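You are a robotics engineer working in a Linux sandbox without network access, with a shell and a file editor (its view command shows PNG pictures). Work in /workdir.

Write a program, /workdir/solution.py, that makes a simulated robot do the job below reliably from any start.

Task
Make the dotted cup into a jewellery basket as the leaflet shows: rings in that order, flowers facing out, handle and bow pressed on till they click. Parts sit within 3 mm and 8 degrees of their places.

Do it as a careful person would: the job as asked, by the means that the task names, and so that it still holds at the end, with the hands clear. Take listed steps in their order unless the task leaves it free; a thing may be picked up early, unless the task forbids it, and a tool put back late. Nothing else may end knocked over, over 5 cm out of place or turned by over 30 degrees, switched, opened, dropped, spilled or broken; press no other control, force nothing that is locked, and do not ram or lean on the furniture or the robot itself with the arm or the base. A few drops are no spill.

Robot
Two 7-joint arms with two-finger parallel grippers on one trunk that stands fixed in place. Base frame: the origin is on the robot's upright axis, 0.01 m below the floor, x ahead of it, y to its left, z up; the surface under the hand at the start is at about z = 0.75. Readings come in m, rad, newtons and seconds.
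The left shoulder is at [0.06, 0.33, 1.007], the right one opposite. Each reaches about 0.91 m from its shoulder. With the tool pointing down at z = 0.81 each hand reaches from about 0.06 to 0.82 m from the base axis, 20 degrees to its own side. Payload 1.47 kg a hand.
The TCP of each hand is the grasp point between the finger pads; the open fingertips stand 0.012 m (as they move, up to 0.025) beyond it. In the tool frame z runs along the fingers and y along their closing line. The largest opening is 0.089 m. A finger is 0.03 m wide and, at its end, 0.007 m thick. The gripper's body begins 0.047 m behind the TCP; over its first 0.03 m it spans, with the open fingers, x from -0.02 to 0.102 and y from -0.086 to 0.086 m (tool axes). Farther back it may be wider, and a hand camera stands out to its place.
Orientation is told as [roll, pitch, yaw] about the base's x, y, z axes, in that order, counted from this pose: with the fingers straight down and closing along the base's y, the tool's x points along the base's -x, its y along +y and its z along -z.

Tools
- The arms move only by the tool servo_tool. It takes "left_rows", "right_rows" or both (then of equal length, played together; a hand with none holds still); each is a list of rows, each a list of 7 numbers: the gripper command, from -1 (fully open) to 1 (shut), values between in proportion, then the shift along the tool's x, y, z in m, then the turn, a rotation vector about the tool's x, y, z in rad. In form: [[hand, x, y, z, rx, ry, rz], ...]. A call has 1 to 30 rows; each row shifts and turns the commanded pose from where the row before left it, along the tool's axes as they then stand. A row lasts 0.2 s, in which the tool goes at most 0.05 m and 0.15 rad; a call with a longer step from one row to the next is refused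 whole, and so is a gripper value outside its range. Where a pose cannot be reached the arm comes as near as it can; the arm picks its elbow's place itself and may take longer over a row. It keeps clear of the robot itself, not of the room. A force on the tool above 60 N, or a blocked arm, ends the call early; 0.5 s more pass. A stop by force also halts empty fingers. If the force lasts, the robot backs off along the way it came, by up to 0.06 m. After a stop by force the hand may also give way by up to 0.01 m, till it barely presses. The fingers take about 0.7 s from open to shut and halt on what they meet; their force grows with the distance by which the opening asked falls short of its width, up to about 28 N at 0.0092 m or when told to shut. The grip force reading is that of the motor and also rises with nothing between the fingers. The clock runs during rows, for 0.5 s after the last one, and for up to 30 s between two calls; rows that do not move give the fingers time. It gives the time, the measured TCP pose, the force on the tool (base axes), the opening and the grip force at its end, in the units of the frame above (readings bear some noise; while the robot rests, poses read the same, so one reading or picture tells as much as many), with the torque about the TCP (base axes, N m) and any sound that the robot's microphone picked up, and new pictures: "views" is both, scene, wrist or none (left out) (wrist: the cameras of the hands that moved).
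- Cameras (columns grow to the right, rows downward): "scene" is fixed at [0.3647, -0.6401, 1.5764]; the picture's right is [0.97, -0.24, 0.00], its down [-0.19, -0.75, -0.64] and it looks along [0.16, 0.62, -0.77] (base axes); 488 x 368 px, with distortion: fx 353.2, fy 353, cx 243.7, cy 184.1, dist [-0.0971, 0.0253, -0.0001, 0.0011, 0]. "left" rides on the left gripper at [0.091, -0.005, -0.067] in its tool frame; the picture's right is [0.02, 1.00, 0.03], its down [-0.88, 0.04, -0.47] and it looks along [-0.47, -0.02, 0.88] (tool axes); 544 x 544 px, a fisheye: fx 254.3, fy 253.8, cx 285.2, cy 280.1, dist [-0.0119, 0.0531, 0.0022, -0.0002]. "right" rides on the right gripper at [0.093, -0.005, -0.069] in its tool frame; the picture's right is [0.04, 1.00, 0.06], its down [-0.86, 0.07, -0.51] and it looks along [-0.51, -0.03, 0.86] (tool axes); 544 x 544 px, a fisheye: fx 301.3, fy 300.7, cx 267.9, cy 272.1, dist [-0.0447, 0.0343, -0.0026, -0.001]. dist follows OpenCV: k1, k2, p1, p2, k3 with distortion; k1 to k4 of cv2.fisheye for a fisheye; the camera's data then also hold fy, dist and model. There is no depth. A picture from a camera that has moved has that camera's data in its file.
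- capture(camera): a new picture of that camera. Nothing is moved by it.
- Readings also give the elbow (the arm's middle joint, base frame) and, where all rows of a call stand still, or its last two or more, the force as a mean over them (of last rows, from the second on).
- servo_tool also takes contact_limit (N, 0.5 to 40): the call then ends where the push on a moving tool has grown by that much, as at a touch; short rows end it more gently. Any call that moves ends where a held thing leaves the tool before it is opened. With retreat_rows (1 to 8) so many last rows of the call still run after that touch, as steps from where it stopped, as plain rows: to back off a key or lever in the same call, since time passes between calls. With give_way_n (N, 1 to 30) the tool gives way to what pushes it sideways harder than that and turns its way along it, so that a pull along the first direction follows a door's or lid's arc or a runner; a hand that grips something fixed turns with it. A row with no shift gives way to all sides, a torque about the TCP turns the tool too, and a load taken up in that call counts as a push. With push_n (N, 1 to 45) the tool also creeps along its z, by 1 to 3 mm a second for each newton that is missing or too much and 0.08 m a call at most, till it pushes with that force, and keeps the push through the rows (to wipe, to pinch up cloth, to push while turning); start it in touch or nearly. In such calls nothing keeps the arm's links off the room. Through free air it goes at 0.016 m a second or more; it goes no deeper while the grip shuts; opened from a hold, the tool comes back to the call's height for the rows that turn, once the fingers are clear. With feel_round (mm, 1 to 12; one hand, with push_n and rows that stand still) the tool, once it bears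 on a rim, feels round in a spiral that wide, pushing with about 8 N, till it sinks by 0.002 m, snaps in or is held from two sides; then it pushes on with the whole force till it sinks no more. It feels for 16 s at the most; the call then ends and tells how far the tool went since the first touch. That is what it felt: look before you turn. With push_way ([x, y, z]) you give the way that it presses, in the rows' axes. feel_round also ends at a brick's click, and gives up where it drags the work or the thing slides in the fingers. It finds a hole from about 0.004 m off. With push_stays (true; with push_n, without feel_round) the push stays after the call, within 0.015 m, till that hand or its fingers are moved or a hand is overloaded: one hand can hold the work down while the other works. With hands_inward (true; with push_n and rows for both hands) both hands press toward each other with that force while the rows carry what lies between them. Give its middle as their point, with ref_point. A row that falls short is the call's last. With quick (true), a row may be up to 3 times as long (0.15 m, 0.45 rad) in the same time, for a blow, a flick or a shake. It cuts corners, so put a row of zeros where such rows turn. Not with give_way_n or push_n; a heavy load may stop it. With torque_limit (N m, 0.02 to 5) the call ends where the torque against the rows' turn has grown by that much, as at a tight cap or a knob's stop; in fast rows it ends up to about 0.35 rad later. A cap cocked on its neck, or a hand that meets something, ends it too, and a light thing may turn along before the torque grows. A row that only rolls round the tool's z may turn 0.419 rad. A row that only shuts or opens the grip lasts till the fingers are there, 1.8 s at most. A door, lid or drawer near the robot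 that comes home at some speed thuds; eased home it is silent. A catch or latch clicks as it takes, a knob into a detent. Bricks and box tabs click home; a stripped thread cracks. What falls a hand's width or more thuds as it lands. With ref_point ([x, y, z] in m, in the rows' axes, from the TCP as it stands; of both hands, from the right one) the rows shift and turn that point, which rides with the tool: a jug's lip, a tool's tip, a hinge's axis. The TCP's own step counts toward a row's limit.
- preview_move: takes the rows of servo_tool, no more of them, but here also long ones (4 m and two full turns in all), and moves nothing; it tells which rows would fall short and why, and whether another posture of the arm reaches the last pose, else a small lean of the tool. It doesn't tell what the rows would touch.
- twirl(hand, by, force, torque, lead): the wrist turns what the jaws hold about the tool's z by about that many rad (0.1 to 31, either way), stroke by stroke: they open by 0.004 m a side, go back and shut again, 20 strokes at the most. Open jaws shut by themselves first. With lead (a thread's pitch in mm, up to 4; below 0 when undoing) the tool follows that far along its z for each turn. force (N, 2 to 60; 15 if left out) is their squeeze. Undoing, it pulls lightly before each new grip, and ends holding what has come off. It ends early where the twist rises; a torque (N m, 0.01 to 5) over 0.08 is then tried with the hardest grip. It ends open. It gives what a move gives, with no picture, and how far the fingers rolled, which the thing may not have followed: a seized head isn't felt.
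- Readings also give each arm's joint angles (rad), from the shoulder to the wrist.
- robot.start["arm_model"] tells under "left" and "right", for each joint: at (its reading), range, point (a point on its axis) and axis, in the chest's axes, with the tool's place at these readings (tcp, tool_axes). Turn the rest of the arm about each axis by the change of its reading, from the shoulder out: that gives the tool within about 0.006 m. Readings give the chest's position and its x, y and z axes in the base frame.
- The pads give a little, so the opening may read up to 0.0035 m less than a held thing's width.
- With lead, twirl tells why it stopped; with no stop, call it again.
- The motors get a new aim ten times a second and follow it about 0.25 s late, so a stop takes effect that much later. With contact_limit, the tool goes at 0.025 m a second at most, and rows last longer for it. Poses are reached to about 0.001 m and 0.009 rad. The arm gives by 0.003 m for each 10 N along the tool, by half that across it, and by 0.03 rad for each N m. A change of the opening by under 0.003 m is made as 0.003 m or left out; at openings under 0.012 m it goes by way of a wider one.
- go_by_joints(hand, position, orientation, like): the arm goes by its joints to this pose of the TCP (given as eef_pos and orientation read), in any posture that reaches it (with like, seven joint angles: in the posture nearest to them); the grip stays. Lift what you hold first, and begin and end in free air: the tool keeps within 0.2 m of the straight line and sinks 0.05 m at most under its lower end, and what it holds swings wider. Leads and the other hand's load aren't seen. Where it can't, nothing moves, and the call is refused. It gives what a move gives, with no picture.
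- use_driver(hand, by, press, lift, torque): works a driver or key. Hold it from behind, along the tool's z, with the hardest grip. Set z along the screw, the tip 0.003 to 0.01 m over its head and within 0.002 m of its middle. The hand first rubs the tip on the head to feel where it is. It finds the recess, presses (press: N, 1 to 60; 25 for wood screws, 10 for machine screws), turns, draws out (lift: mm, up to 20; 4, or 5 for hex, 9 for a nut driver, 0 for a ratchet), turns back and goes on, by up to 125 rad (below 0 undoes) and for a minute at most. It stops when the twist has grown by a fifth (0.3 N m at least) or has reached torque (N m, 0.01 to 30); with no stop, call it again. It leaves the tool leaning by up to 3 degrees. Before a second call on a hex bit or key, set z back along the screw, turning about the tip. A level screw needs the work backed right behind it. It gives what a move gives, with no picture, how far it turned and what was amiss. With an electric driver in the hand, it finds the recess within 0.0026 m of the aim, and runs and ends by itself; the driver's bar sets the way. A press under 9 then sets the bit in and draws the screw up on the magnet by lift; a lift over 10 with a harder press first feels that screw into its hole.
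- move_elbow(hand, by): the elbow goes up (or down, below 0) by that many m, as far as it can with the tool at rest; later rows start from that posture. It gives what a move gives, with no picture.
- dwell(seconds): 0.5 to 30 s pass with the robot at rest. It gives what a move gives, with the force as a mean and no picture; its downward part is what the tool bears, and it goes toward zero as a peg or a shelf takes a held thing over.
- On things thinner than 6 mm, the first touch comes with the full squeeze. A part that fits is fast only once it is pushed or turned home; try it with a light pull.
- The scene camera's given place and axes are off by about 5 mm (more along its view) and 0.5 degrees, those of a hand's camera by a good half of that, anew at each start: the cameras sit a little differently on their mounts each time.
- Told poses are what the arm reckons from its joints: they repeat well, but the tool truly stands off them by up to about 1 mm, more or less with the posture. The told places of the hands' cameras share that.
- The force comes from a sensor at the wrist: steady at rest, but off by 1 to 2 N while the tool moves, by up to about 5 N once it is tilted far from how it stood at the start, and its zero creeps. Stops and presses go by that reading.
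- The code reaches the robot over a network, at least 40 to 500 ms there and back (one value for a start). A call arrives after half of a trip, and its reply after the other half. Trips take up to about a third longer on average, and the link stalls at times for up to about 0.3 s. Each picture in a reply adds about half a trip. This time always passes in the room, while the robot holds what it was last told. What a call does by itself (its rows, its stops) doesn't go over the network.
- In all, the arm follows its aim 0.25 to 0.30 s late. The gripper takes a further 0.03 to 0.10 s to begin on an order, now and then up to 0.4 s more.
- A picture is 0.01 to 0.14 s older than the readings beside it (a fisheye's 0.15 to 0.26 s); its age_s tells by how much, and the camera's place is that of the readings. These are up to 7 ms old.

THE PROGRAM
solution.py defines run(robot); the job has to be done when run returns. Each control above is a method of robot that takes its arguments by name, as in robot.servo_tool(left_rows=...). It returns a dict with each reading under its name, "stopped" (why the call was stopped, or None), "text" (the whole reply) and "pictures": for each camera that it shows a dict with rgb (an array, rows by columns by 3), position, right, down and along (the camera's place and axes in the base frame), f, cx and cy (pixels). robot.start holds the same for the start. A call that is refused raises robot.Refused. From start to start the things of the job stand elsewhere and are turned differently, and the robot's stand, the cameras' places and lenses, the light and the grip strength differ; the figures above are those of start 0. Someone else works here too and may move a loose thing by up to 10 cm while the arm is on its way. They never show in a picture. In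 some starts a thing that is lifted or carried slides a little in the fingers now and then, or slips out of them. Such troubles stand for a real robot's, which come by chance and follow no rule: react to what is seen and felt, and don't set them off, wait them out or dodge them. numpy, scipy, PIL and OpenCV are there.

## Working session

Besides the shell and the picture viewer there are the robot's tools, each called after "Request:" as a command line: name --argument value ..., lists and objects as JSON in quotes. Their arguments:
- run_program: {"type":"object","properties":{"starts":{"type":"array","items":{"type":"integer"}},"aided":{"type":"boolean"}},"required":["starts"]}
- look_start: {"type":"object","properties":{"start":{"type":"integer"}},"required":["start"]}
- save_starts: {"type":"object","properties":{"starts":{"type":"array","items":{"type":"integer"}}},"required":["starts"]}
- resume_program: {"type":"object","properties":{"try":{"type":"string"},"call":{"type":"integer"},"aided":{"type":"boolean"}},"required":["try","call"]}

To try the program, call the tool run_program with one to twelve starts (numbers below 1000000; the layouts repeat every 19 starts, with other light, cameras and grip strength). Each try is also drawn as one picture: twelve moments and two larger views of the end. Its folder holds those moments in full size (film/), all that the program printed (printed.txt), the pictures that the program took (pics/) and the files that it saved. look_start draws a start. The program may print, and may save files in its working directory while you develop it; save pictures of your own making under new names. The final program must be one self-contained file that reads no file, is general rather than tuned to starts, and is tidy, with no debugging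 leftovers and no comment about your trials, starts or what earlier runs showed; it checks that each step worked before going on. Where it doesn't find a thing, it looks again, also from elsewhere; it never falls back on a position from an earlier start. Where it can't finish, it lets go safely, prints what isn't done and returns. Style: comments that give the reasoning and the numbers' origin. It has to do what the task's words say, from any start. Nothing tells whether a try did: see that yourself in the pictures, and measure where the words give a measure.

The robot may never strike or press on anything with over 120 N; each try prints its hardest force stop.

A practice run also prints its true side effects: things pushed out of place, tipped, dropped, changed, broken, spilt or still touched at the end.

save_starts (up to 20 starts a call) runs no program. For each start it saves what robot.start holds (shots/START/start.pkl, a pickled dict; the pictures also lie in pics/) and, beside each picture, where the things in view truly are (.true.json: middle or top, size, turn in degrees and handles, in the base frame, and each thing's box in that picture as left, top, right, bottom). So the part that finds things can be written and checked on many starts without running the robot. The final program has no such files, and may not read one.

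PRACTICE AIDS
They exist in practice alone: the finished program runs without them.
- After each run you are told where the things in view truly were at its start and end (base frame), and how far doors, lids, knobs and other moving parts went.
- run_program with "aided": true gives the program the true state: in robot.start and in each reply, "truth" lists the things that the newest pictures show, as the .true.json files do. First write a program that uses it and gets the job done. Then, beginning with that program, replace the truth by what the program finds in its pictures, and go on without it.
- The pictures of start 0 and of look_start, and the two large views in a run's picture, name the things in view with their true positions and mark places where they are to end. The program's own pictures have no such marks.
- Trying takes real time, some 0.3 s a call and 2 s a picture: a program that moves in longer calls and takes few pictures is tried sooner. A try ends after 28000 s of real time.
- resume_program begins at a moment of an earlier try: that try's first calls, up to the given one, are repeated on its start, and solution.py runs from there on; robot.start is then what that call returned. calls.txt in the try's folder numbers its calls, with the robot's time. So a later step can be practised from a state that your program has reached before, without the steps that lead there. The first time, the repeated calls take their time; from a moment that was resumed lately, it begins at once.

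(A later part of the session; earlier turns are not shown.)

```bash
cd /workdir && wc -l src/*.py && cat src/80_job.py
```

```text
    15 src/00_head.py
   229 src/10_geometry.py
   164 src/20_models.py
   204 src/30_vision.py
   209 src/40_finding.py
   399 src/50_arm.py
   296 src/60_bench.py
   236 src/70_handling.py
   463 src/80_job.py
  2215 total


# ---------------------------------------------------------------- the job

WORK_SPOT = np.array([0.4, 0.0])  # both hands reach it from all sides


def free_spot(bench, name, wish, room):
    """The place near the wished one that has about this much bare table around it."""
    spots = np.mgrid[0.3:0.6:0.01, -0.4:0.4:0.02, :1].reshape(3, -1).T + Z * bench.table
    gaps = np.min([body.distance(spots + Z * 2 * MM) + (0.04 if body.name in BOARDS else 0)
                   for body in bench.standing(name, *bench.seated)], 0)
    return spots[np.argmin(np.linalg.norm(spots[:, :2] - wish, axis=1) + 3 * np.maximum(room - gaps, 0))]


def side_spot(arm, name):
    """Where this arm puts a part down for a while."""
    return free_spot(arm.bench, name, (0.43, 0.22 * arm.side), 0.12)


def fetch_cup(bench):
    """Stands the cup before the robot with room around it, its sockets to the left and right."""
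    bench.inspect(CUP)
    spot = shift(free_spot(bench, CUP, WORK_SPOT, 0.13))
    if apart(bench.cup.pose, spot)[0] > 0.03:
        way = first(plan(bench, bench.cup, [spot @ turn(Z * (yaw - 90) * DEG)]) for yaw in (0, 20, -20, 45, -45))
        if not way:
            raise Setback('no hand can move the cup')
        take(bench.cup, way)
        set_down(way.arm, way.goal)
        bench.cup.pose = frame(Z, bench.cup.pose[:3, 0], bench.under(bench.cup))
    bench.gauge()


def entry(bench, name):
    """From the part's place to where it is just clear of the basket and starts its way in."""
    if name == POST:
        way = (0, 7, CUP_HEIGHT)  # off the middle, for its disc is as wide as the gap between the sockets
    elif name in RINGS:
        way = Z * (CUP_FLOOR + POST_HEIGHT + 4 - bench.cup.inward(release(bench, name)[:3, 3])[2] / MM)
    elif name in PEGS:
        return release(bench, name)[:3, 2] * (PEG_SLOT + 3) * MM * bench.size
    else:
        way = Z * (SOCKET_DEPTH + 3 if name == HANDLE else CLIP_DEPTH + ROD_RADIUS + 4)
    return bench.cup.pose[:3, :3] @ way * MM * bench.size


def release(bench, name):
    """The pose at which the fingers let the part go."""
    pose = bench.place_of(name).pose
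    if name in RINGS:  # the fingers don't fit any deeper into the cup, so the first two drop a little
        return above(pose, max(bench.cup.outward(Z * 19 * MM)[2] - pose[2, 3], 1.5 * MM))
    if name in PEGS:   # in line with the wall, and just short of bearing on the rim, which would jolt the cup
        top = shift(Z * PEG_SLOT * MM * bench.size)
        return above(pose @ top @ turn(X * 2 * DEG) @ inverse(top), 0.5 * MM)
    return above(pose, MM * (name == POST))


def goals_of(bench, name):
    return spun(release(bench, name), 360 if name in PEGS else 180 if name in (HANDLE, BOW) else 15)


def hover_of(bench, name):
    return entry(bench, name)[2] + 0.015


def pushing_ways(arm, name, other_hand, other_joints, margin):
    """Straight ways in for the shut fingertips, which lie across the handle, to 6 mm above the part.

    To make room for a hand that holds the part, this one leans and presses with its tips' corner,
    which is rounded by 4.5 mm. margin is the share of the usual room between the arms that is asked.
    """
    part, others = arm.bench.place_of(name), arm.other.forward(other_joints)[1]
    top = part.outward(Z * (KNOT_HEIGHT if name == BOW else HANDLE_HEIGHT + ROD_RADIUS) * MM)
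    for lean, side in itertools.product((0, 18, -18, 28, -28, 38, -38), (1, -1)):
        corner = np.array([12.2 * MM * np.sign(lean), 0, fingertip(0) - 4.5 * MM])
        tool = frame(-Z, side * part.pose[:3, 1], top + Z * 4.5 * MM) @ turn(-Y * lean * DEG) @ shift(-corner)
        hand = arm.hand(tool, 0)
        links = [link_gap(hand, arm.forward(q)[1], other_hand, others) for q in arm.postures(tool, 0.18, 1)]
        if max(links, default=0) > margin * 0.02 and clearance(hand, other_hand) > margin * 5 * MM:
            yield [above(tool, 6 * MM) @ shift(-Z * back) for back in np.linspace(0.03, 0, 5)]


def lets_push(arm, grip, pose, margin=1):
    """Whether the other hand can press on the bow while this one holds it so."""
    hand = arm.hand(pose @ grip.grasp, grip.width)
    return all(first(pushing_ways(arm.other, BOW, hand, q, margin)) for q in arm.postures(hand.pose, 0.06, 1))


def plan_direct(bench, part):
    """A plan to take the part as it lies and put it in its place."""
    name = part.name
    return plan(bench, part, goals_of(bench, name), hover_of(bench, name), EXACT, name == BOW and lets_push)


def plan_detour(bench, body):
    """A plan to put a part that lies awkwardly down again, nearer and turned so that it can be taken right.

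    If it lies on the wrong face, the fingers have no room to lay it on the right one. It is then
    let go aslant, a few mm above the table, and tips over by itself. If it is hemmed in, it is
    first of all fetched out into the open.
    """
    name, lying = body.name, -body.pose[2, :3]
    spot = side_spot(bench.nearer_arm(body), name)

    def turned(down, height):
        return [laid(name, spot + Z * height, body.size, down, yaw).pose for yaw in range(0, 360, 30)]

    def tumble(part):
        return first(plan(bench, part, turned(down, 0.01), manner=ROUGH) for down in TUMBLES.get(name, []))

    def by_way_of(downs, onward):
        offers = []
        for down, yaw in itertools.product(downs, range(0, 360, 45)):
            staged = laid(name, spot, body.size, down, yaw)
            way = plan(bench, body, spun(staged.pose, 15 if is_round(staged) else 360), manner=ROUGH)
            then = way and onward(staged)
            if then:
                offers.append((way.grip.cost + 2 * then.grip.cost, way))
        return first(way for _, way in sorted(offers, key=COST))

    return (by_way_of(GOOD_RESTS[name], lambda staged: plan_direct(bench, staged))
            or tumble(body) or by_way_of([lying], tumble)
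            or plan(bench, body, turned(lying, 2 * MM), manner=ANYHOW))


def pick_up(bench, name):
    """Takes the part in a grip with which it can be put in its place; gives the arm."""
    for _ in range(4):
        bench.inspect(name)
        part = bench.things[name]
        direct = plan_direct(bench, part)
        way = direct or plan_detour(bench, part)
        if not way:
            break
        take(part, way)
        if direct:
            return way.arm
        set_down(way.arm, way.goal)
    raise Setback(f'no hand can take the {name} as it lies')


def watch(arm, pose, way_in):
    """Takes the other camera to where it sees the part's lower end, from across this camera's view."""
    tool, other = shift(way_in) @ pose @ arm.grasp, arm.other
    part, = arm.load(tool)
    points = part.outward(part.shape.cloud[part.shape.cloud[:, 2] < 8 * MM][::4])
    spot, hand = Body(part.shape, part.pose, 0.01), arm.hand(tool)
    own, back = (heading(place - spot.middle) for place in ((tool @ arm.bracket)[:3, 3], other.shoulder))

    def merit(side):
        seen = 1 - hand.hides(points, spot.middle + 0.17 * side, 3 * MM).mean()
        return seen * (0.6 + abs(np.sin(heading(side) - own))) + 0.4 * np.cos(heading(side) - back)

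    # The post's top shows only from steeply above, the slot of the bow's clip only from the side.
    lean = 48 if part.name in RINGS else 84 if part.name == BOW else 62
    sides = [carry(turn(Z * (back + angle * DEG)) @ turn(Y * lean * DEG), Z) for angle in range(-120, 121, 20)]
    sides.sort(key=merit, reverse=True)
    way = [arm.hand(stop) for stop in descent(pose @ arm.grasp, way_in[2] + HOVER)[::2]]
    other.open_up()
    if not any(other.look_at(spot, sides + Z * higher, distances, way) for higher, distances in
               ((0, (0.15, 0.18, 0.22)), (-0.3, (0.17, 0.22, 0.28)), (0.4, (0.2, 0.26, 0.33)))):
        raise Setback(f'the {other.name} hand gets no view of the {part.name}')


def align(arm, spin):
    """Holds the part at the start of its way in, as both hands' cameras see it and the basket."""
    bench, name = arm.bench, arm.held.name
    for _ in range(4):
        views = [arm.view(), arm.other.view()]
        bench.review(views)
        part = sight_load(arm, views)
        # Fitted together, part and basket share each picture's error, which then drops out.
        loose = {part: leeway(MM, 0), bench.cup: leeway((MM, MM, 0.5 * MM), (0, 0, DEG))}
        post = [bench.in_basket(POST, bench.seated[POST])] if name in RINGS else []
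        fit(views, {**loose, **dict.fromkeys(post, leeway(MM, 0))}, bench.standing(CUP, POST), 0.5 * MM,
            reaches=(2, 1, 1))
        for body in post:
            bench.note_seated(body)
        arm.grasp = inverse(part.pose) @ arm.tool
        goal = shift(entry(bench, name)) @ release(bench, name) @ spin
        if is_round(part):
            goal = frame(goal[:3, 2], part.pose[:3, 0], goal[:3, 3])
        distance, angle = apart(arm.load(arm.aim)[0].pose, goal)
        NOTE('align', name, (goal - arm.load(arm.aim)[0].pose)[:3, 3] / MM, angle / DEG)
        if arm.line(goal @ arm.grasp, 3 * MM, contact_limit=3) > 2 * MM:
            raise Setback(f'the {name} met something above the basket')
        if distance < 0.8 * MM and angle < 2 * DEG:
            break


def press(arm, most):
    """Pushes down step by step till it clicks, the force is at its most or the part slides; then eases off."""
    bench, start = arm.bench, arm.aim
    bench.settle()
    rest = arm.reading('force')[2]
    while not bench.clicked and arm.reading('force')[2] - rest < most and apart(start, arm.tool)[0] < 6 * MM:
        # A millimetre adds about 2 N. The loaded arm also bends aside, which would drag the cup.
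        aside = (arm.tool - start)[:3, 3] * (1, 1, 0)
        if arm.line(shift(-Z * MM - 0.6 * aside) @ arm.aim, 0.7 * MM):
            break
    NOTE('press', bench.clicked, arm.reading('force')[2] - rest, (arm.tool - start)[:3, 3] / MM)
    arm.line(above(start, arm.tool[2, 3] - start[2, 3]), MM)


def push_home(arm, name):
    """Presses on the part's top with the empty hand, and takes that away again."""
    other = arm.other
    if not other.held:
        other.park()
    for margin in (1, 0.3):
        arm.narrow(0)
        before = arm.joints
        for way in pushing_ways(arm, name, other.hand(), other.joints, margin):
            if any(arm.follows(joints, way) and arm.travel(joints) for joints in arm.postures(way[0], bend=1)):
                if not arm.line(way[-1], 3 * MM, contact_limit=3):
                    arm.line(above(way[-1], -8 * MM), MM, contact_limit=3)
                    press(arm, 50)
                arm.line(way[0], 4 * MM)
                if not arm.travel(before):
                    arm.park()
                return
        arm.park()


def insert(arm):
    """Runs the part down its way in, presses it home if it clicks, and lets it go."""
    bench, name, start = arm.bench, arm.held.name, arm.aim
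    way_in = entry(bench, name)
    beyond = 3 * MM if name in (HANDLE, BOW) else 0  # these go on till they bear
    goal = shift(-way_in - unit(way_in) * beyond) @ start
    bench.clicked = False
    short = arm.line(goal, MM, contact_limit=2.5) - beyond
    NOTE('insert', name, short / MM, bench.clicked)
    if short < 4 * MM and name in (HANDLE, BOW):
        press(arm, 10)  # beyond that, a weak grip lets them slide
        if name == BOW and not bench.clicked:  # let go now, it would topple off the rod
            push_home(arm.other, BOW)
    if short >= 4 * MM or name == BOW and not bench.clicked:
        arm.line(start, 2 * MM)
        raise Setback(f'the {name} did not go home')
    let_go(arm)
    bench.note_seated(bench.place_of(name))


def sits(bench, name, views):
    """Whether the views show the part at its place; a peg, anywhere along the rim."""
    bench.review(views)
    place = bench.in_basket(name, bench.seated[name]) if name in (POST, *PEGS) else bench.place_of(name)
    others = [body for body in bench.around(place) if body.name not in (CUP, *RINGS)]
    others.append(Body(SHAPES[CUP], bench.cup.pose, bench.size, CUP))
    guesses, play = [place], leeway(MM, 2 * DEG)
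    if name in RINGS:  # one ring is easily taken for the next, so what counts is the height of the stack
        guesses = [Body(RING_TOP, above(place.pose, more * RING_HEIGHT * MM), bench.size, name) for more in (-1, 0, 1)]
        play = leeway((MM, MM, 0), 0)
    part = seek(views, guesses, 2 * MM, [0], play, others)
    NOTE('sits', name, part.match, (part.middle - place.middle) / MM)
    return part.match > 0.45 and np.linalg.norm(part.middle - place.middle) < (3.5 if name in RINGS else 2.5) * MM


def basket_views(bench):
    arm = min(bench.arms, key=lambda arm: np.linalg.norm(arm.tool[:3, 3] - bench.cup.middle))
    return arm.close_ups(bench.cup, (0, 10), (-60, 35), (60, 35))


def confirm(bench, name, views=None):
    """Checks that the part is in its place, if in doubt by close-ups. If it isn't, it counts as lost."""
    if views and sits(bench, name, views) or sits(bench, name, basket_views(bench)):
        return True
    place = bench.place_of(name)
    del bench.seated[name]
    bench.things[name] = Body(SHAPES[name], place.pose, bench.size, name)
    bench.cup.shape = bench.shape_of(CUP)
    return False


def tip_off(arm, spot, side):
    """Tilts the post low over the spot toward this side of the tool, so that what lies on its disc slides off."""
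    bench, post = arm.bench, arm.load(arm.aim)[0].pose
    edge = frame(Z, arm.aim[:3, :3] @ side, post[:3, 3]) @ shift(X * DISC_RADIUS * MM * bench.size)
    for yaw in np.array([90, 60, 30, 0, -30]) * arm.side * DEG:  # away from the cup and the table's edge
        low = shift(spot + Z * 8 * MM) @ turn(Z * yaw)
        tilted = low @ turn(Y * 55 * DEG)
        stops = [stop @ inverse(edge) @ arm.aim for stop in
                 (above(low, edge[2, 3] - low[2, 3]), low, tilted, above(tilted, 0.03), above(low, 0.04))]
        if arm.free_line(*stops) and not any(arm.line(stop, 6 * MM) for stop in stops):
            return


def scoop_out(bench, name, bearing):
    """Gets out a part that lies beside the post, where no finger fits, by lifting it on the post's disc."""
    post = bench.in_basket(POST, bench.seated[POST])
    way = plan(bench, post, spun(post.pose))
    if not way:
        raise Setback(f'no hand can lift the {POST}')
    arm, far_side = way.arm, bench.cup.pose[:3, 1]
    arm.other.park()
    take_hold(post, way)
    side = carry(turn(Z * bearing), X) @ arm.aim[:3, :3]
    # The part is turned out from under the sockets, and the disc passes off their narrowest gap.
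    swing = np.clip(wrap(heading(far_side) - bearing), -2.7, 2.7)
    pegged, middle = WHITE_PEG in bench.seated, bench.place_of(POST).middle
    turned = shift(middle + Z * MM) @ turn(Z * swing) @ shift(-post.middle) @ arm.aim
    aside = shift(-far_side * (4 if pegged else 6) * MM) @ turned
    for stop in (above(arm.aim, MM), turned, above(aside, 6 * MM), above(aside, 0.078 if pegged else 0.06)):
        arm.line(stop, 2 * MM)
    del bench.seated[POST]
    spot = side_spot(arm, name)
    bench.things[name] = laid(name, spot, bench.size, -Z, 0)
    arm.held.pose = frame(Z, post.pose[:3, 0], side_spot(arm, POST))  # where it goes after a setback
    tip_off(arm, spot, side)


def trace(bench, name):
    """A lost part may have fallen into the basket: beside the post, or just into its place."""
    bearing = bench.stray(basket_views(bench)) if name in (*RINGS, *PEGS) else None
    if bearing is not None:
        scoop_out(bench, name, bearing)
        put_on(bench, POST)
    elif bench.from_cup(bench.things[name]) < 0.05 and name != BOW:
        bench.note_seated(bench.place_of(name))
        bench.clicked = False


def install(bench, name):
    """One go at putting a part in its place, from whatever state the last go has left."""
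    if not bench.cup.match:
        bench.inspect(CUP)
    if name != POST and POST not in bench.seated:
        put_on(bench, POST)
    if name in bench.things and not bench.things[name].match:
        trace(bench, name)
    if name not in bench.seated or not confirm(bench, name):
        arm = next((arm for arm in bench.arms if arm.held), None) or pick_up(bench, name)
        # The part sits a little otherwise in the fingers than was planned, so less room will do now.
        grip, hover = Grip(0, arm.grasp, arm.width, EXACT), hover_of(bench, name)
        goals = [goal for goal in goals_of(bench, name) if name != BOW or lets_push(arm, grip, goal, 0.65)]
        end = stance(arm, grip, goals, bench.standing(), (4 * MM,), hover, (2.5 * MM, MM, -0.5 * MM))
        if not end:
            set_down(arm, arm.held.pose)
            raise Setback(f'the {name} sits wrongly in the fingers')
        spin = inverse(release(bench, name)) @ end[0]
        bring(arm, end[0], hover)
        watch(arm, end[0], entry(bench, name))
        align(arm, spin)
        insert(arm)
        arm.open_up()
        if not confirm(bench, name, [arm.view(), arm.other.view()]):
            raise Setback(f'the {name} did not stay in its place')
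    if name == HANDLE and not bench.clicked:
        push_home(min(bench.arms, key=lambda arm: np.linalg.norm(arm.tool[:3, 3] - bench.cup.middle)), HANDLE)
        if not bench.clicked:
            raise Setback('the handle did not click')


def offset(bench, name):
    """How far the post or a peg sits beside its place. A peg's twist counts too: 8 degrees as 2.5 mm."""
    part, goal = bench.in_basket(name, bench.seated[name]), bench.place_of(name)
    off = goal.inward(part.middle) - goal.shape.middle
    twist = abs(rotvec(inverse(goal.pose) @ part.pose)[2]) / (8 * DEG) * 2.5 * MM
    return np.hypot(*off[:2]) if name == POST else max(abs(off[0]), twist)


def true_up(bench, name):
    """Sets the post or a peg right again if it has slid: lifts it a little and moves it."""
    # The rings have 2 mm of play on the post, which leaves it 1 mm. Each touch may jolt the
    # other parts, so at the end less is asked.
    limit = (2 if HANDLE in bench.seated else 1 if name == POST else 1.4) * MM
    for _ in range(2):
        if offset(bench, name) > limit:
            bench.review(basket_views(bench))
        part, goal = bench.in_basket(name, bench.seated[name]), bench.place_of(name)
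        way = offset(bench, name) > limit and plan(bench, part, spun(part.pose, 15 if is_round(part) else 360))
        if not way:
            return
        move = shift(goal.middle - part.middle) if is_round(part) else goal.pose @ inverse(part.pose)
        take_hold(part, way)
        tool = move @ way.arm.aim
        way.arm.line(above(tool, way.arm.aim[2, 3] - tool[2, 3] + 0.7 * MM), 0.7 * MM)
        let_go(way.arm)
    bench.review(basket_views(bench))


def draw_back(bench, empty):
    """After a setback the hands go up and aside; if empty, what they hold goes back where it was."""
    bench.settle()
    for arm in sorted(bench.arms, key=lambda arm: bool(arm.held)):
        if arm.held and arm.held.name in bench.seated:
            let_go(arm)
        if not arm.held and arm.command == 1 and arm.opening > 2 * MM:
            arm.jaws(arm.opening + 6 * MM)  # fingers that lose a ring over the post close on the post
        if arm.hand_room(arm.tool, bench.standing()) < 0.015:
            arm.line(above(arm.aim, 0.05), 4 * MM, contact_limit=10)
        if arm.held and (empty or arm.held.name == CUP):
            set_down(arm, arm.held.pose)
        if not arm.held or not bench.cup.match:
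            arm.park()


def persist(bench, step, *arguments, goes=8):
    """Gives a step several goes. A part in the hand is kept for one more go before it is taken anew."""
    for go in range(goes):
        try:
            if go:
                draw_back(bench, empty=go % 2 == 0)
            return step(bench, *arguments)
        except Setback as setback:
            print(f'Setback: {setback}.')
            NOTE('SETBACK', setback)
            last = setback
    raise last


def put_on(bench, name):
    """Puts the part in its place, and sets right what has been jolted by that."""
    TAG(name)
    persist(bench, install, name)
    if name not in RINGS or all(ring in bench.seated for ring in RINGS):
        for loose in (POST, *PEGS):
            if loose in bench.seated:
                with contextlib.suppress(Setback):
                    persist(bench, true_up, loose, goes=3)


def make_basket(bench, to_do):
    """Takes the leaflet's steps in their order, and strikes each off the list when it is done."""
    persist(bench, Bench.survey)
    order = persist(bench, Bench.read_leaflet)
    persist(bench, fetch_cup)
    persist(bench, Bench.tell_rings_apart)
    for name in (POST, *order, *PEGS, HANDLE, BOW):
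        put_on(bench, name)
        to_do.remove(name)
    views = persist(bench, basket_views)
    for name in PEGS:  # they only hang on the rim, and the cup has been pressed on since
        to_do.append(name)
        if not confirm(bench, name, views):
            put_on(bench, name)
        if offset(bench, name) < 2.5 * MM:
            to_do.remove(name)


def clear_hands(bench):
    """Puts back what a hand still holds, or else lowers it till it touches; then parks the arms."""
    with contextlib.suppress(Setback):
        persist(bench, draw_back, True, goes=2)
    for arm in bench.arms:
        with contextlib.suppress(Setback):
            if arm.held:
                arm.line(above(arm.aim, bench.table - arm.load()[0].bottom), 2 * MM, contact_limit=2)
                let_go(arm)
            arm.park()


def run(robot):
    bench, to_do = Bench(robot), [POST, *RINGS, *PEGS, HANDLE, BOW]
    try:
        make_basket(bench, to_do)
    except Setback as setback:
        print(f'Cannot go on: {setback}.')
    finally:
        clear_hands(bench)
    print(f'Not in place: {", ".join(to_do)}.' if to_do else 'The basket is finished.')
```

```bash
cd /workdir && cat dev/e7.py && cat dev/stray.py && cat dev/build.sh dev/final.sh && cat dev/resume.py && cat dev/rest.py && cat tmp/dropcfg.py
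```

```text
exec(open('/workdir/dev/lib.py').read())
L=runlog('38:333'); b=benchat(L,506); arm=b.right; print(arm.joints, arm.held.name, list(b.seated)); spot=side_spot(arm,POST); print(spot)
post=arm.load(arm.aim)[0].pose; aim0=arm.aim
for spin in range(-150,151,30):
  arm.aim=shift(post[:3,3])@turn(Z*spin*DEG)@shift(-post[:3,3])@aim0
  q=arm.postures(arm.aim,0.06)
  if not q: continue
  setarm(b,arm,q[0]); out='%4d q7 %.1f '%(spin,q[0][6])
  edge = frame(Z, X, post[:3, 3]) @ shift(X * DISC_RADIUS * MM * b.size)
  for yaw in np.array([180,150,120,90, 60, 30, 0, -30,-60,-90]):
    low = shift(spot + Z * 8 * MM) @ turn(Z * yaw* arm.side * DEG)
    tilted = low @ turn(Y * 55 * DEG)
    stops = [stop @ inverse(edge) @ arm.aim for stop in (above(low, edge[2, 3] - low[2, 3]), low, tilted, above(tilted, 0.03), above(low, 0.04))]
    out+=' %d:%d(%d,%.0f)'%(yaw,sum(arm.free_line(*stops[:k]) for k in range(1,6)),len(arm.postures(stops[2],0.06)),arm.hand_room(stops[2],b.standing())/MM)
  print(out)
spied_run = run
def run(robot):
    global bring, persist
    rng = np.random.default_rng(int(time.time() * 1000) % 2**31); todo = set(DROP); plain = bring; keep = persist
    persist = lambda *a, goes=4: keep(*a, goes=min(goes, 4))
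    def bring(arm, pose, hover):
        if arm.held.name in todo and np.linalg.norm((pose - arm.bench.cup.pose)[:2, 3]) < 0.06:
            todo.discard(arm.held.name); plain(arm, pose, hover); name = arm.held.name
            a = rng.uniform(-np.pi, np.pi); want = arm.bench.cup.middle + carry(turn(Z * a), X * (0.014 if name in RINGS else 0.02))
            arm.line(shift((want - arm.load()[0].middle) * (1, 1, 0)) @ arm.aim)
            NOTE('DROP', name, a / DEG)
            arm.jaws(arm.opening + 0.012, 2); arm.bench.settle(); arm.jaws(0)
        plain(arm, pose, hover)
    try: spied_run(robot)
    finally: bring, persist = plain, keep
#!/bin/bash
cd /workdir; cat src/[0-9]*.py "$@" > solution.py; python3 -m py_compile solution.py && wc -l solution.py
#!/bin/bash
cd /workdir; cat src/[0-9]*.py | grep -v -E "^\s*(NOTE|TAG)\(|^    old = body.at\(body.pose\)$" > solution.py; python3 -m py_compile solution.py && wc -l solution.py
python3 -m pyflakes solution.py 2>/dev/null; awk 'length>120{print FILENAME": "FNR": "length}' solution.py
# usage: resume.py RUN:START n extra.py
exec(open('/workdir/dev/lib.py').read())
import base64
L=runlog(sys.argv[1]); n=int(sys.argv[2]); b=benchat(L,n)
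state=[c for c in L['calls'] if c[0]<=n][-1][5]
open('/workdir/tmp/state.py','w').write('STATE = %r\n'%base64.b64encode(pickle.dumps((n,freeze(b),state))))
print(list(b.things), list(b.seated), [a.held and a.held.name for a in b.arms])
os.system('/workdir/dev/build.sh dev/spy.py tmp/state.py '+sys.argv[3])
def run(robot):
    def body(b):
        if not any(a.held for a in b.arms): persist(b, draw_back, False)
        left = [n for n in (POST, RINGS[0], RINGS[3], RINGS[2], RINGS[1], *PEGS, HANDLE, BOW) if n not in b.seated]
        try:
            for name in left[:1]: put_on(b, name)
        finally: clear_hands(b)
    session(robot, body)
DROP = (*RINGS, *PEGS)
```

```bash
cd /workdir && cat src/50_arm.py
```

```text
# ---------------------------------------------------------------- the arms

class Setback(Exception):
    """A step went wrong in a way that a fresh look and another go may mend."""


# Link offsets and joint ranges, from the arm model with all joints turned back to zero.
UPPER_ARM, FOREARM, WRIST = np.array([(0.0525, 0, 0.293), (-0.0775, 0, 0.3425), (-0.076, 0, 0.247)])
JOINT_RANGES = np.array([(-3.05, 3.05), (-2.02, 2.06), (-3.05, 3.05), (-0.05, 3.16),
                         (-3.05, 3.05), (-1.66, 3.11), (-3.05, 3.05)])
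LEVERS = 0.6, 0.6, 0.4, 0.4, 0.25, 0.25, 0.1  # about how far each joint moves the hand, m a rad
WIDEST = 0.0888
FINGERS_DOWN = rigid(np.diag([-1.0, 1.0, -1.0]))  # the pose from which orientations are told
FAR_ENOUGH = 0.03
# Where each camera looks the table over from: x, y to its own side, z, the tool's outward tilt, and
# its swing toward the middle, which gets the hand out of the view of the table's near end.
STATIONS = [(0.66, 0.35, 1.05, 28, 0), (0.66, 0.12, 1.05, 25, 0), (0.5, 0.12, 1.15, 65, 0),
            (0.52, 0.14, 1.05, 32, 0), (0.52, 0.4, 1.05, 32, 0), (0.39, 0.14, 1.06, 22, 85)]


def clearance(a, b):
    """The gap between two bodies, as far as it matters."""
    small, large = sorted((a, b), key=lambda body: body.radius)
    if (np.linalg.norm(a.middle - b.middle) - a.radius - b.radius > FAR_ENOUGH
            or large.distance(small.middle[None])[0] - small.radius > FAR_ENOUGH):
        return FAR_ENOUGH
    gap = large.distance(small.outward(small.shape.cloud)).min()
    if not -2 * MM < gap < 8 * MM:
        return gap
    edges = np.vstack([large.shape.corners, large.shape.edges[:, 0]])
    return min(gap, small.distance(large.outward(edges)).min())


def link_gap(hand, balls, other_hand, others):
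    """How near the links of either arm, given as balls, come to the other arm or its hand."""
    between = np.linalg.norm(balls[:, None, :3] - others[:, :3], axis=2)
    return min((between - balls[:, 3:] - others[:, 3]).min(),
               (hand.distance(others[:, :3]) - others[:, 3]).min(),
               (other_hand.distance(balls[:, :3]) - balls[:, 3]).min())


class Arm:
    """One arm: its kinematics, its moves among the known things, and its camera."""

    def __init__(self, bench, name):
        self.bench, self.name, self.side = bench, name, 1 if name == 'left' else -1
        self.shoulder = np.array([0.06, 0.33 * self.side, 1.007])
        self.senses = np.array([-self.side, 1] * 4)[:7]
        self.aim, self.command = self.tool, np.clip(1 - 2 * self.opening / WIDEST, -1, 1)
        # The held body, the tool's pose in its frame, and the opening at which the fingers hold it.
        self.held, self.grasp, self.width = None, None, 0.0
        # The camera's told pose on the hand, and how far its true pose is found to be from that.
        self.bracket = inverse(self.tool) @ View(bench.readings['pictures'][name]).pose
        self.fix, self.finger_views = np.eye(4), []

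    @property
    def other(self):
        return next(arm for arm in self.bench.arms if arm is not self)

    def reading(self, what):
        return np.array(self.bench.readings[f'{self.name}_{what}'], float)

    @property
    def tool(self):
        axes = Rotation.from_euler('xyz', self.reading('orientation')).as_matrix()
        return rigid(axes, self.reading('eef_pos')) @ FINGERS_DOWN

    @property
    def joints(self):
        return self.reading('joint angles')

    @property
    def opening(self):
        return float(self.reading('gripper_width'))

    def hand(self, tool=None, opening=None):
        shape = hand_shape(round((self.opening if opening is None else opening) / MM * 2.5) / 2.5)
        return Body(shape, self.tool if tool is None else tool)

    def load(self, tool=None):
        """What the hand holds, where it is with the tool at that pose."""
        tool = self.tool if tool is None else tool
        return [self.held.at(tool @ inverse(self.grasp))] if self.held else []

    def check_hold(self):
        """Fingers that were told to shut close up at once when the thing is gone."""
        if self.held and self.opening < self.width - max(2.5 * MM, 0.3 * self.width):
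            (body,), self.held, self.aim = self.load(), None, self.tool
            self.bench.things[body.name] = Body(self.bench.shape_of(body.name), body.pose, body.size, body.name)
            raise Setback(f'the {body.name} slipped out of the fingers')

    # -- kinematics

    def forward(self, joints):
        """The tool's pose, and balls (x, y, z, radius) that enclose the arm down to the flange."""
        q = joints * self.senses
        upper = shift(self.shoulder) @ turn(Z * q[0]) @ turn(Y * q[1]) @ turn(Z * q[2])
        fore = upper @ shift(UPPER_ARM) @ turn(Y * q[3])
        wrist = fore @ shift(FOREARM) @ turn(Z * q[4]) @ turn(Y * q[5])
        centres = np.vstack([carry(upper, [UPPER_ARM / 2, UPPER_ARM]),
                             carry(fore, [FOREARM - Z * back for back in (0.26, 0.17, 0.09, 0)]),
                             carry(wrist, [WRIST - Z * back for back in (0.28, 0.23, 0.18)])])
        radii = [0.08, 0.09, 0.07, 0.06, 0.06, 0.075, 0.055, 0.055, 0.05]
        return wrist @ shift(WRIST) @ turn(Z * (q[6] + np.pi)), np.c_[centres, radii]

    def postures(self, tool, spare=0.12, bend=0):
        """The elbow-up postures with joint 3 at zero that reach this pose, the nearest first.

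        Once joint 7 is chosen, the wrist's place and so joints 1, 2 and 4 follow. The right
        choices are those that leave the axis of joint 6 square to the forearm. bend is the sign
        that joint 6 must have: with something in the hand, the robot refuses to flip the wrist.
        """
        upper, fore = np.linalg.norm(UPPER_ARM), np.linalg.norm(FOREARM)
        x, y, z, place = tool[:3].T

        def given(q7):
            cos, sin = np.cos(q7)[:, None], np.sin(q7)[:, None]
            x6, y6 = sin * y - cos * x, -sin * x - cos * y
            span = place - WRIST[0] * x6 - WRIST[2] * z - self.shoulder
            length, q1 = np.linalg.norm(span, axis=1), heading(span.T)
            pitch = np.arccos(span[:, 2] / length)
            up, down = (np.arccos(np.clip((a * a + length ** 2 - b * b) / (2 * a * length), -1, 1))
                        for a, b in ((upper, fore), (fore, upper)))
            q2 = pitch - up - np.arctan2(UPPER_ARM[0], UPPER_ARM[2])
            slope = (pitch + down - np.arctan2(FOREARM[0], FOREARM[2]))[:, None]
            out = unit(span * (1, 1, 0))
            x4, z4 = np.cos(slope) * out - np.sin(slope) * Z, np.sin(slope) * out + np.cos(slope) * Z
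            y4 = out[:, [1, 0, 2]] * (-1, 1, 0)
            q5 = np.arctan2(-(y6 * x4).sum(1), (y6 * y4).sum(1))
            q6 = np.arctan2(-(x6 * z4).sum(1), z4 @ z)
            joints = np.c_[q1, q2, 0 * q1, slope[:, 0] - q2, q5, q6, q7] * self.senses
            return (y6 * z4).sum(1), joints, length

        grid = np.linspace(-np.pi, np.pi, 121)
        skew = given(grid)[0]
        k = np.nonzero((skew[:-1] > 0) != (skew[1:] > 0))[0]
        _, joints, length = given(grid[k] + (grid[1] - grid[0]) * skew[k] / (skew[k] - skew[k + 1]))
        good = ((joints > JOINT_RANGES[:, 0] + spare) & (joints < JOINT_RANGES[:, 1] - spare)).all(1)
        good &= (0.24 < length) & (length < upper + fore - 0.05 * spare)  # not folded, not stretched
        bend = np.sign(self.joints[5]) if self.held else bend
        return sorted(joints[good & (joints[:, 5] * bend >= 0.5 * spare * abs(bend))], key=self.effort)

    def effort(self, joints):
        return np.abs(joints - self.joints) @ (1, 1, 1, 1, 0.7, 0.7, 0.3)

    def strain(self, joints):
        """Grows toward the ends of the joints' ranges, and with a twisted wrist."""
        low, high = JOINT_RANGES.T
        return (((2 * joints - low - high) / (high - low)) ** 4).sum() + 0.2 * abs(joints[4])

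    def follows(self, joints, tools):
        """Whether the arm passes smoothly from this posture through these nearby poses."""
        for tool in tools:
            near = [q for q in self.postures(tool, 0.06, np.sign(joints[5])) if np.abs(q - joints).max() < 0.45]
            if not near:
                return False
            joints = near[0]
        return True

    # -- room to move

    def hand_room(self, tool, things, opening=None, loaded=True):
        movers = [self.hand(tool, opening)] + (self.load(tool) if loaded else [])
        return min([body.bottom - self.bench.table for body in movers]
                   + [clearance(body, thing) for body in movers for thing in things])

    def arm_room(self, joints, things):
        """The links keep 2 cm more from everything than the hand: the arm picks its own elbow."""
        balls = self.forward(joints)[1]
        heights = [balls[:, 2] - self.bench.table, np.hypot(*balls[:, :2].T) - 0.12]  # the trunk
        gaps = heights + [thing.distance(balls[:, :3]) for thing in things if thing.radius > 0.04]
        return (np.array(gaps) - balls[:, 3]).min() - 0.02

    def room_to_other(self, joints):
        other, (tool, balls) = self.other, self.forward(joints)
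        hand, other_hand = self.hand(tool), other.hand()
        links = link_gap(hand, balls, other_hand, other.forward(other.joints)[1])
        return min([links - 0.02] + [clearance(a, b) - 5 * MM for a in [hand] + self.load(tool)
                                     for b in [other_hand] + other.load()])

    def rooms(self, joints):
        things = self.bench.standing()
        return np.array([self.hand_room(self.forward(joints)[0], things), self.arm_room(joints, things),
                         self.room_to_other(joints)])

    def free_line(self, *goals):
        """Whether the tool can go straight from where it is to one of these poses after the other."""
        stops = [shift((b - a)[:3, 3] * share) @ a @ turn(rotvec(inverse(a) @ b) * share)
                 for a, b in zip((self.aim, *goals), goals) for share in np.linspace(0, 1, 40)]
        things = self.bench.standing()
        return self.follows(self.joints, stops) and all(self.hand_room(stop, things) > 4 * MM for stop in stops)

    def route(self, goal):
        """Postures to pass on the way to this one: as low as will do, so that a slip does no harm."""
        def raised(joints, by):
            tool = self.forward(joints)[0]
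            inward = unit((self.shoulder - tool[:3, 3]) * (1, 1, 0))
            near = [q for back in (0, 0.5) for q in self.postures(shift((Z + back * inward) * by) @ tool)
                    if np.abs(q - joints).max() < 0.4 + 4 * by]
            return near[:1]

        @functools.lru_cache(None)
        def free(a, b, slope):
            """Halves the leg till the room at the middle of each bit covers the whole bit.

            2 cm of room are asked, but less near an end of the way that has less itself.
            """
            bits = [(np.array(a), np.array(b))]
            for a, b in bits:
                middle = (a + b) / 2
                rooms, place = self.rooms(middle), self.forward(middle)[0][:3, 3]
                need = np.min([there - 2 * MM + slope * np.linalg.norm(place - end) for there, end in ends], 0)
                if (rooms < np.minimum(need, 0.02)).any():
                    return False
                if np.abs(b - middle) @ LEVERS > max(min(rooms + (0, 0.02, 0.005)), 4 * MM):
                    bits += [(a, middle), (middle, b)]
            return True

        start = self.joints
        ends = [(np.minimum(self.rooms(q), 0.012), self.forward(q)[0][:3, 3]) for q in (start, goal)]
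        if ends[1][0][0] < 0:
            return None
        ways = [[]]
        for by in (0.03, 0.06, 0.1, 0.16, 0.24):
            up, down = raised(start, by), raised(goal, by)
            ways += [up, down, up + down]
        ways += [way[:1] + self.postures(self.home)[:1] + way[1:] for way in ways if len(way) == 2]
        for k, swerve in enumerate(np.random.default_rng(0).normal(size=(40, 7)) * (1, 1, 0, 1, 1, 0, 1)):
            aside = start + (goal - start) * (k * 0.618 % 1) + swerve * (0.1 + 0.01 * k)  # as a last resort
            ways.append([np.clip(aside, *(JOINT_RANGES + (0.15, -0.15)).T)])
        for slope, way in itertools.product((0.1, 0.02), ways):
            stops = [tuple(q) for q in [start, *way, goal]]
            if all(free(a, b, slope) for a, b in zip(stops, stops[1:])):
                return way + [goal]
        return None

    # -- moves

    @property
    def home(self):
        """Out of the other arm's way; with something in the hand, still over the table."""
        place = (0.53, 0.3 * self.side, 0.98) if self.held else (0.33, 0.36 * self.side, 1.0)
        return shift(place) @ turn(Z * -self.side) @ FINGERS_DOWN

    def go_by_joints(self, joints):
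        tool = self.forward(joints)[0]
        angles = Rotation.from_matrix((tool @ FINGERS_DOWN)[:3, :3]).as_euler('xyz')
        reply = self.bench.call('go_by_joints', hand=self.name, position=tool[:3, 3].tolist(),
                                orientation=angles.tolist(), like=joints.tolist())
        self.aim = tool
        if reply['stopped'] or apart(self.tool, tool)[0] > 0.01:
            self.aim = self.tool
            raise Setback(f'the {self.name} arm did not get through')

    def travel(self, goal):
        """Goes to this posture if there is a free way, in legs short enough to keep to it."""
        way = self.route(goal)
        for a, b in zip([self.joints] + (way or []), way or []):
            legs = int(np.ceil((np.abs(b - a) / (0.8, 0.8, 0.8, 0.8, 1, 1, 2.5)).max() + 1e-6))
            for share in np.arange(1, legs + 1) / legs:
                self.go_by_joints(a + share * (b - a))
        return way is not None

    def go(self, tool, then=()):
        """Goes to this pose, in a posture from which the poses in then can follow."""
        postures = [q for q in self.postures(tool, bend=bool(then)) if self.follows(q, then)
                    and self.arm_room(q, self.bench.standing()) > 0]
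        if any(self.room_to_other(q) > 0.015 and self.travel(q) for q in postures):
            return
        if postures:
            self.other.park()
        if not any(self.travel(q) for q in postures):
            raise Setback(f'there is no free way for the {self.name} arm')

    def park(self):
        if apart(self.tool, self.home)[0] > 0.01:
            any(self.travel(q) for q in self.postures(self.home))
        self.open_up()

    def line(self, goal, step=0.012, **options):
        """Moves straight, by so much a row of 0.2 s; gives how far short of the goal it was stopped."""
        distance, angle = apart(self.aim, goal)  # rows count from the last aim, not from the reading
        count = int(max(distance / step, angle / 0.06)) + 1
        by, spin = (goal - self.aim)[:3, 3] / count, rotvec(inverse(self.aim) @ goal) / count
        rows = [[self.command, *by @ (self.aim @ turn(spin * k))[:3, :3], *spin] for k in range(count)]
        for batch in np.array_split(rows, (count + 29) // 30):
            reply = self.bench.call('servo_tool', **{f'{self.name}_rows': batch.tolist()}, **options)
            if reply['stopped'] or 'out of reach' in reply['text']:
                # After a touch the aim stays on the line, unless the hand has given way sideways.
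                on_line = shift(unit(by) * (unit(by) @ (self.tool - goal)[:3, 3])) @ goal
                touched = "on the row's line" in reply['text'] and angle < 0.5 * DEG
                self.aim = on_line if touched and apart(on_line, self.tool)[0] < 1.2 * MM else self.tool
                return apart(self.aim, goal)[0]
        self.aim = goal
        return 0.0

    def rise(self, by):
        return self.line(shift(Z * by) @ self.aim)

    def jaws(self, opening, steps=1):
        last, self.command = self.command, np.clip(1 - 2 * opening / WIDEST, -1, 1)
        rows = np.zeros((steps, 7))
        rows[:, 0] = np.linspace(last, self.command, steps + 1)[1:]
        self.bench.call('servo_tool', **{f'{self.name}_rows': rows.tolist()})

    def jaws_free(self, opening):
        """Whether the empty fingers meet nothing on their way to this opening."""
        return all(self.hand_room(self.tool, self.bench.standing(), between) > 5 * MM
                   for between in np.linspace(self.opening, opening, 5))

    def open_up(self):
        """Gets the empty fingers out of the camera's way."""
        if not self.held and self.command > -1 and self.jaws_free(WIDEST):
            self.jaws(WIDEST)

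    def narrow(self, opening):
        """Closes the empty fingers this far, at a place where they can't catch anything."""
        if not self.jaws_free(opening):
            self.park()
        if not self.jaws_free(opening):
            raise Setback(f'the {self.name} hand has no room to close')
        self.jaws(opening)

    # -- the camera

    def view(self):
        """A picture, once the arm has settled: it is up to 0.26 s older than its readings."""
        self.bench.settle()
        picture = self.bench.call('capture', camera=self.name)['pictures'][self.name]
        return View(picture, self.fix, [self.hand(), self.other.hand()])

    def fit_mount(self, views, loose, play, **options):
        before = views[0].pose
        shares = fit(views, loose, mount=play, **options)
        self.fix = self.fix @ inverse(before) @ views[0].pose
        return shares[0]

    def sight_fingers(self):
        """The camera sits some mm off its told place; the hand's own fingers show by how much."""
        views = self.finger_views = [self.view()]
        self.fit_mount(views, {}, leeway(5 * MM, 0), slack=0, reaches=(14, 12, 10, 8, 6, 4, 3, 2))
        for opening in (0.05, 0.02):
            self.jaws(opening)
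            views.append(self.view())
        self.fit_mount(views, {}, leeway(5 * MM, 0.05 * DEG), slack=0)
        self.jaws(WIDEST)

    def tour(self, offset):
        """Pictures of this arm's half of the table."""
        views = []
        for x, y, z, tilt, swing in STATIONS:
            pose = turn(-Z * self.side * swing * DEG) @ turn(-Y * tilt * DEG) @ turn(Z * np.pi) @ FINGERS_DOWN
            with contextlib.suppress(Setback):
                self.go(shift(offset + (x, y * self.side, z) - (pose @ self.bracket)[:3, 3]) @ pose)
                if not self.finger_views:
                    self.sight_fingers()
                views.append(self.view())
        self.park()
        return views

    def close_ups(self, body, *outlooks, distances=(0.15, 0.19)):
        """Pictures of the body; an outlook is (degrees round from this arm's side, off the vertical)."""
        views, back = [], heading(self.shoulder - body.middle)
        self.open_up()
        if np.linalg.norm([body.middle, self.tool[:3, 3]] - self.other.tool[:3, 3], axis=1).min() < 0.35:
            self.other.park()
        for around, off in outlooks:
            sides = [carry(turn(Z * (back + (around + more) * DEG)) @ turn(Y * lean * DEG), Z)
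                     for lean in (off, 25) for more in (0, 30, -30, 60, -60)]
            if self.look_at(body, sides, distances):
                views.append(self.view())
        if not views:
            raise Setback(f'the {self.name} hand gets no view of the {body.name}')
        return views

    def look_at(self, body, sides, distances, shun=()):
        """Takes the camera to where it sees the body well, from the first of the sides if it can."""
        things, offers = self.bench.standing() + list(shun), []
        aims = [(5, 0), (25, 0), (10, -22), (10, 22)]  # degrees above and beside the picture's middle
        for (rank, side), distance, roll, (up, aside) in itertools.product(
                enumerate(unit(sides)), distances, range(0, 360, 30), aims):
            camera = frame(-side, (0.6, 0.8, 0), body.middle + side * distance)
            camera = camera @ turn(Z * roll * DEG) @ turn((-up * DEG, aside * DEG, 0))
            tool = camera @ inverse(self.bracket @ self.fix)
            height = tool[2, 3] - self.bench.table
            if tool[2, 2] < -0.2 and height > 0.04:
                cost = 0.8 * rank + 40 * distance + bool(aside) + 40 * max(0.09 - height, 0)
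                offers += [(cost + self.effort(q), q, tool, camera[:3, 3]) for q in self.postures(tool)]
        points = body.outward(body.shape.cloud[::len(body.shape.cloud) // 40 + 1])
        tries = 0
        for _, joints, tool, eye in sorted(offers, key=COST):
            if (tries < 6 and self.hand(tool).hides(points, eye, 0).mean() < 0.1
                    and self.hand_room(tool, things) > 0.015 and self.rooms(joints).min() > 0.015):
                tries += 1
                if self.travel(joints):
                    return True
        return False
```

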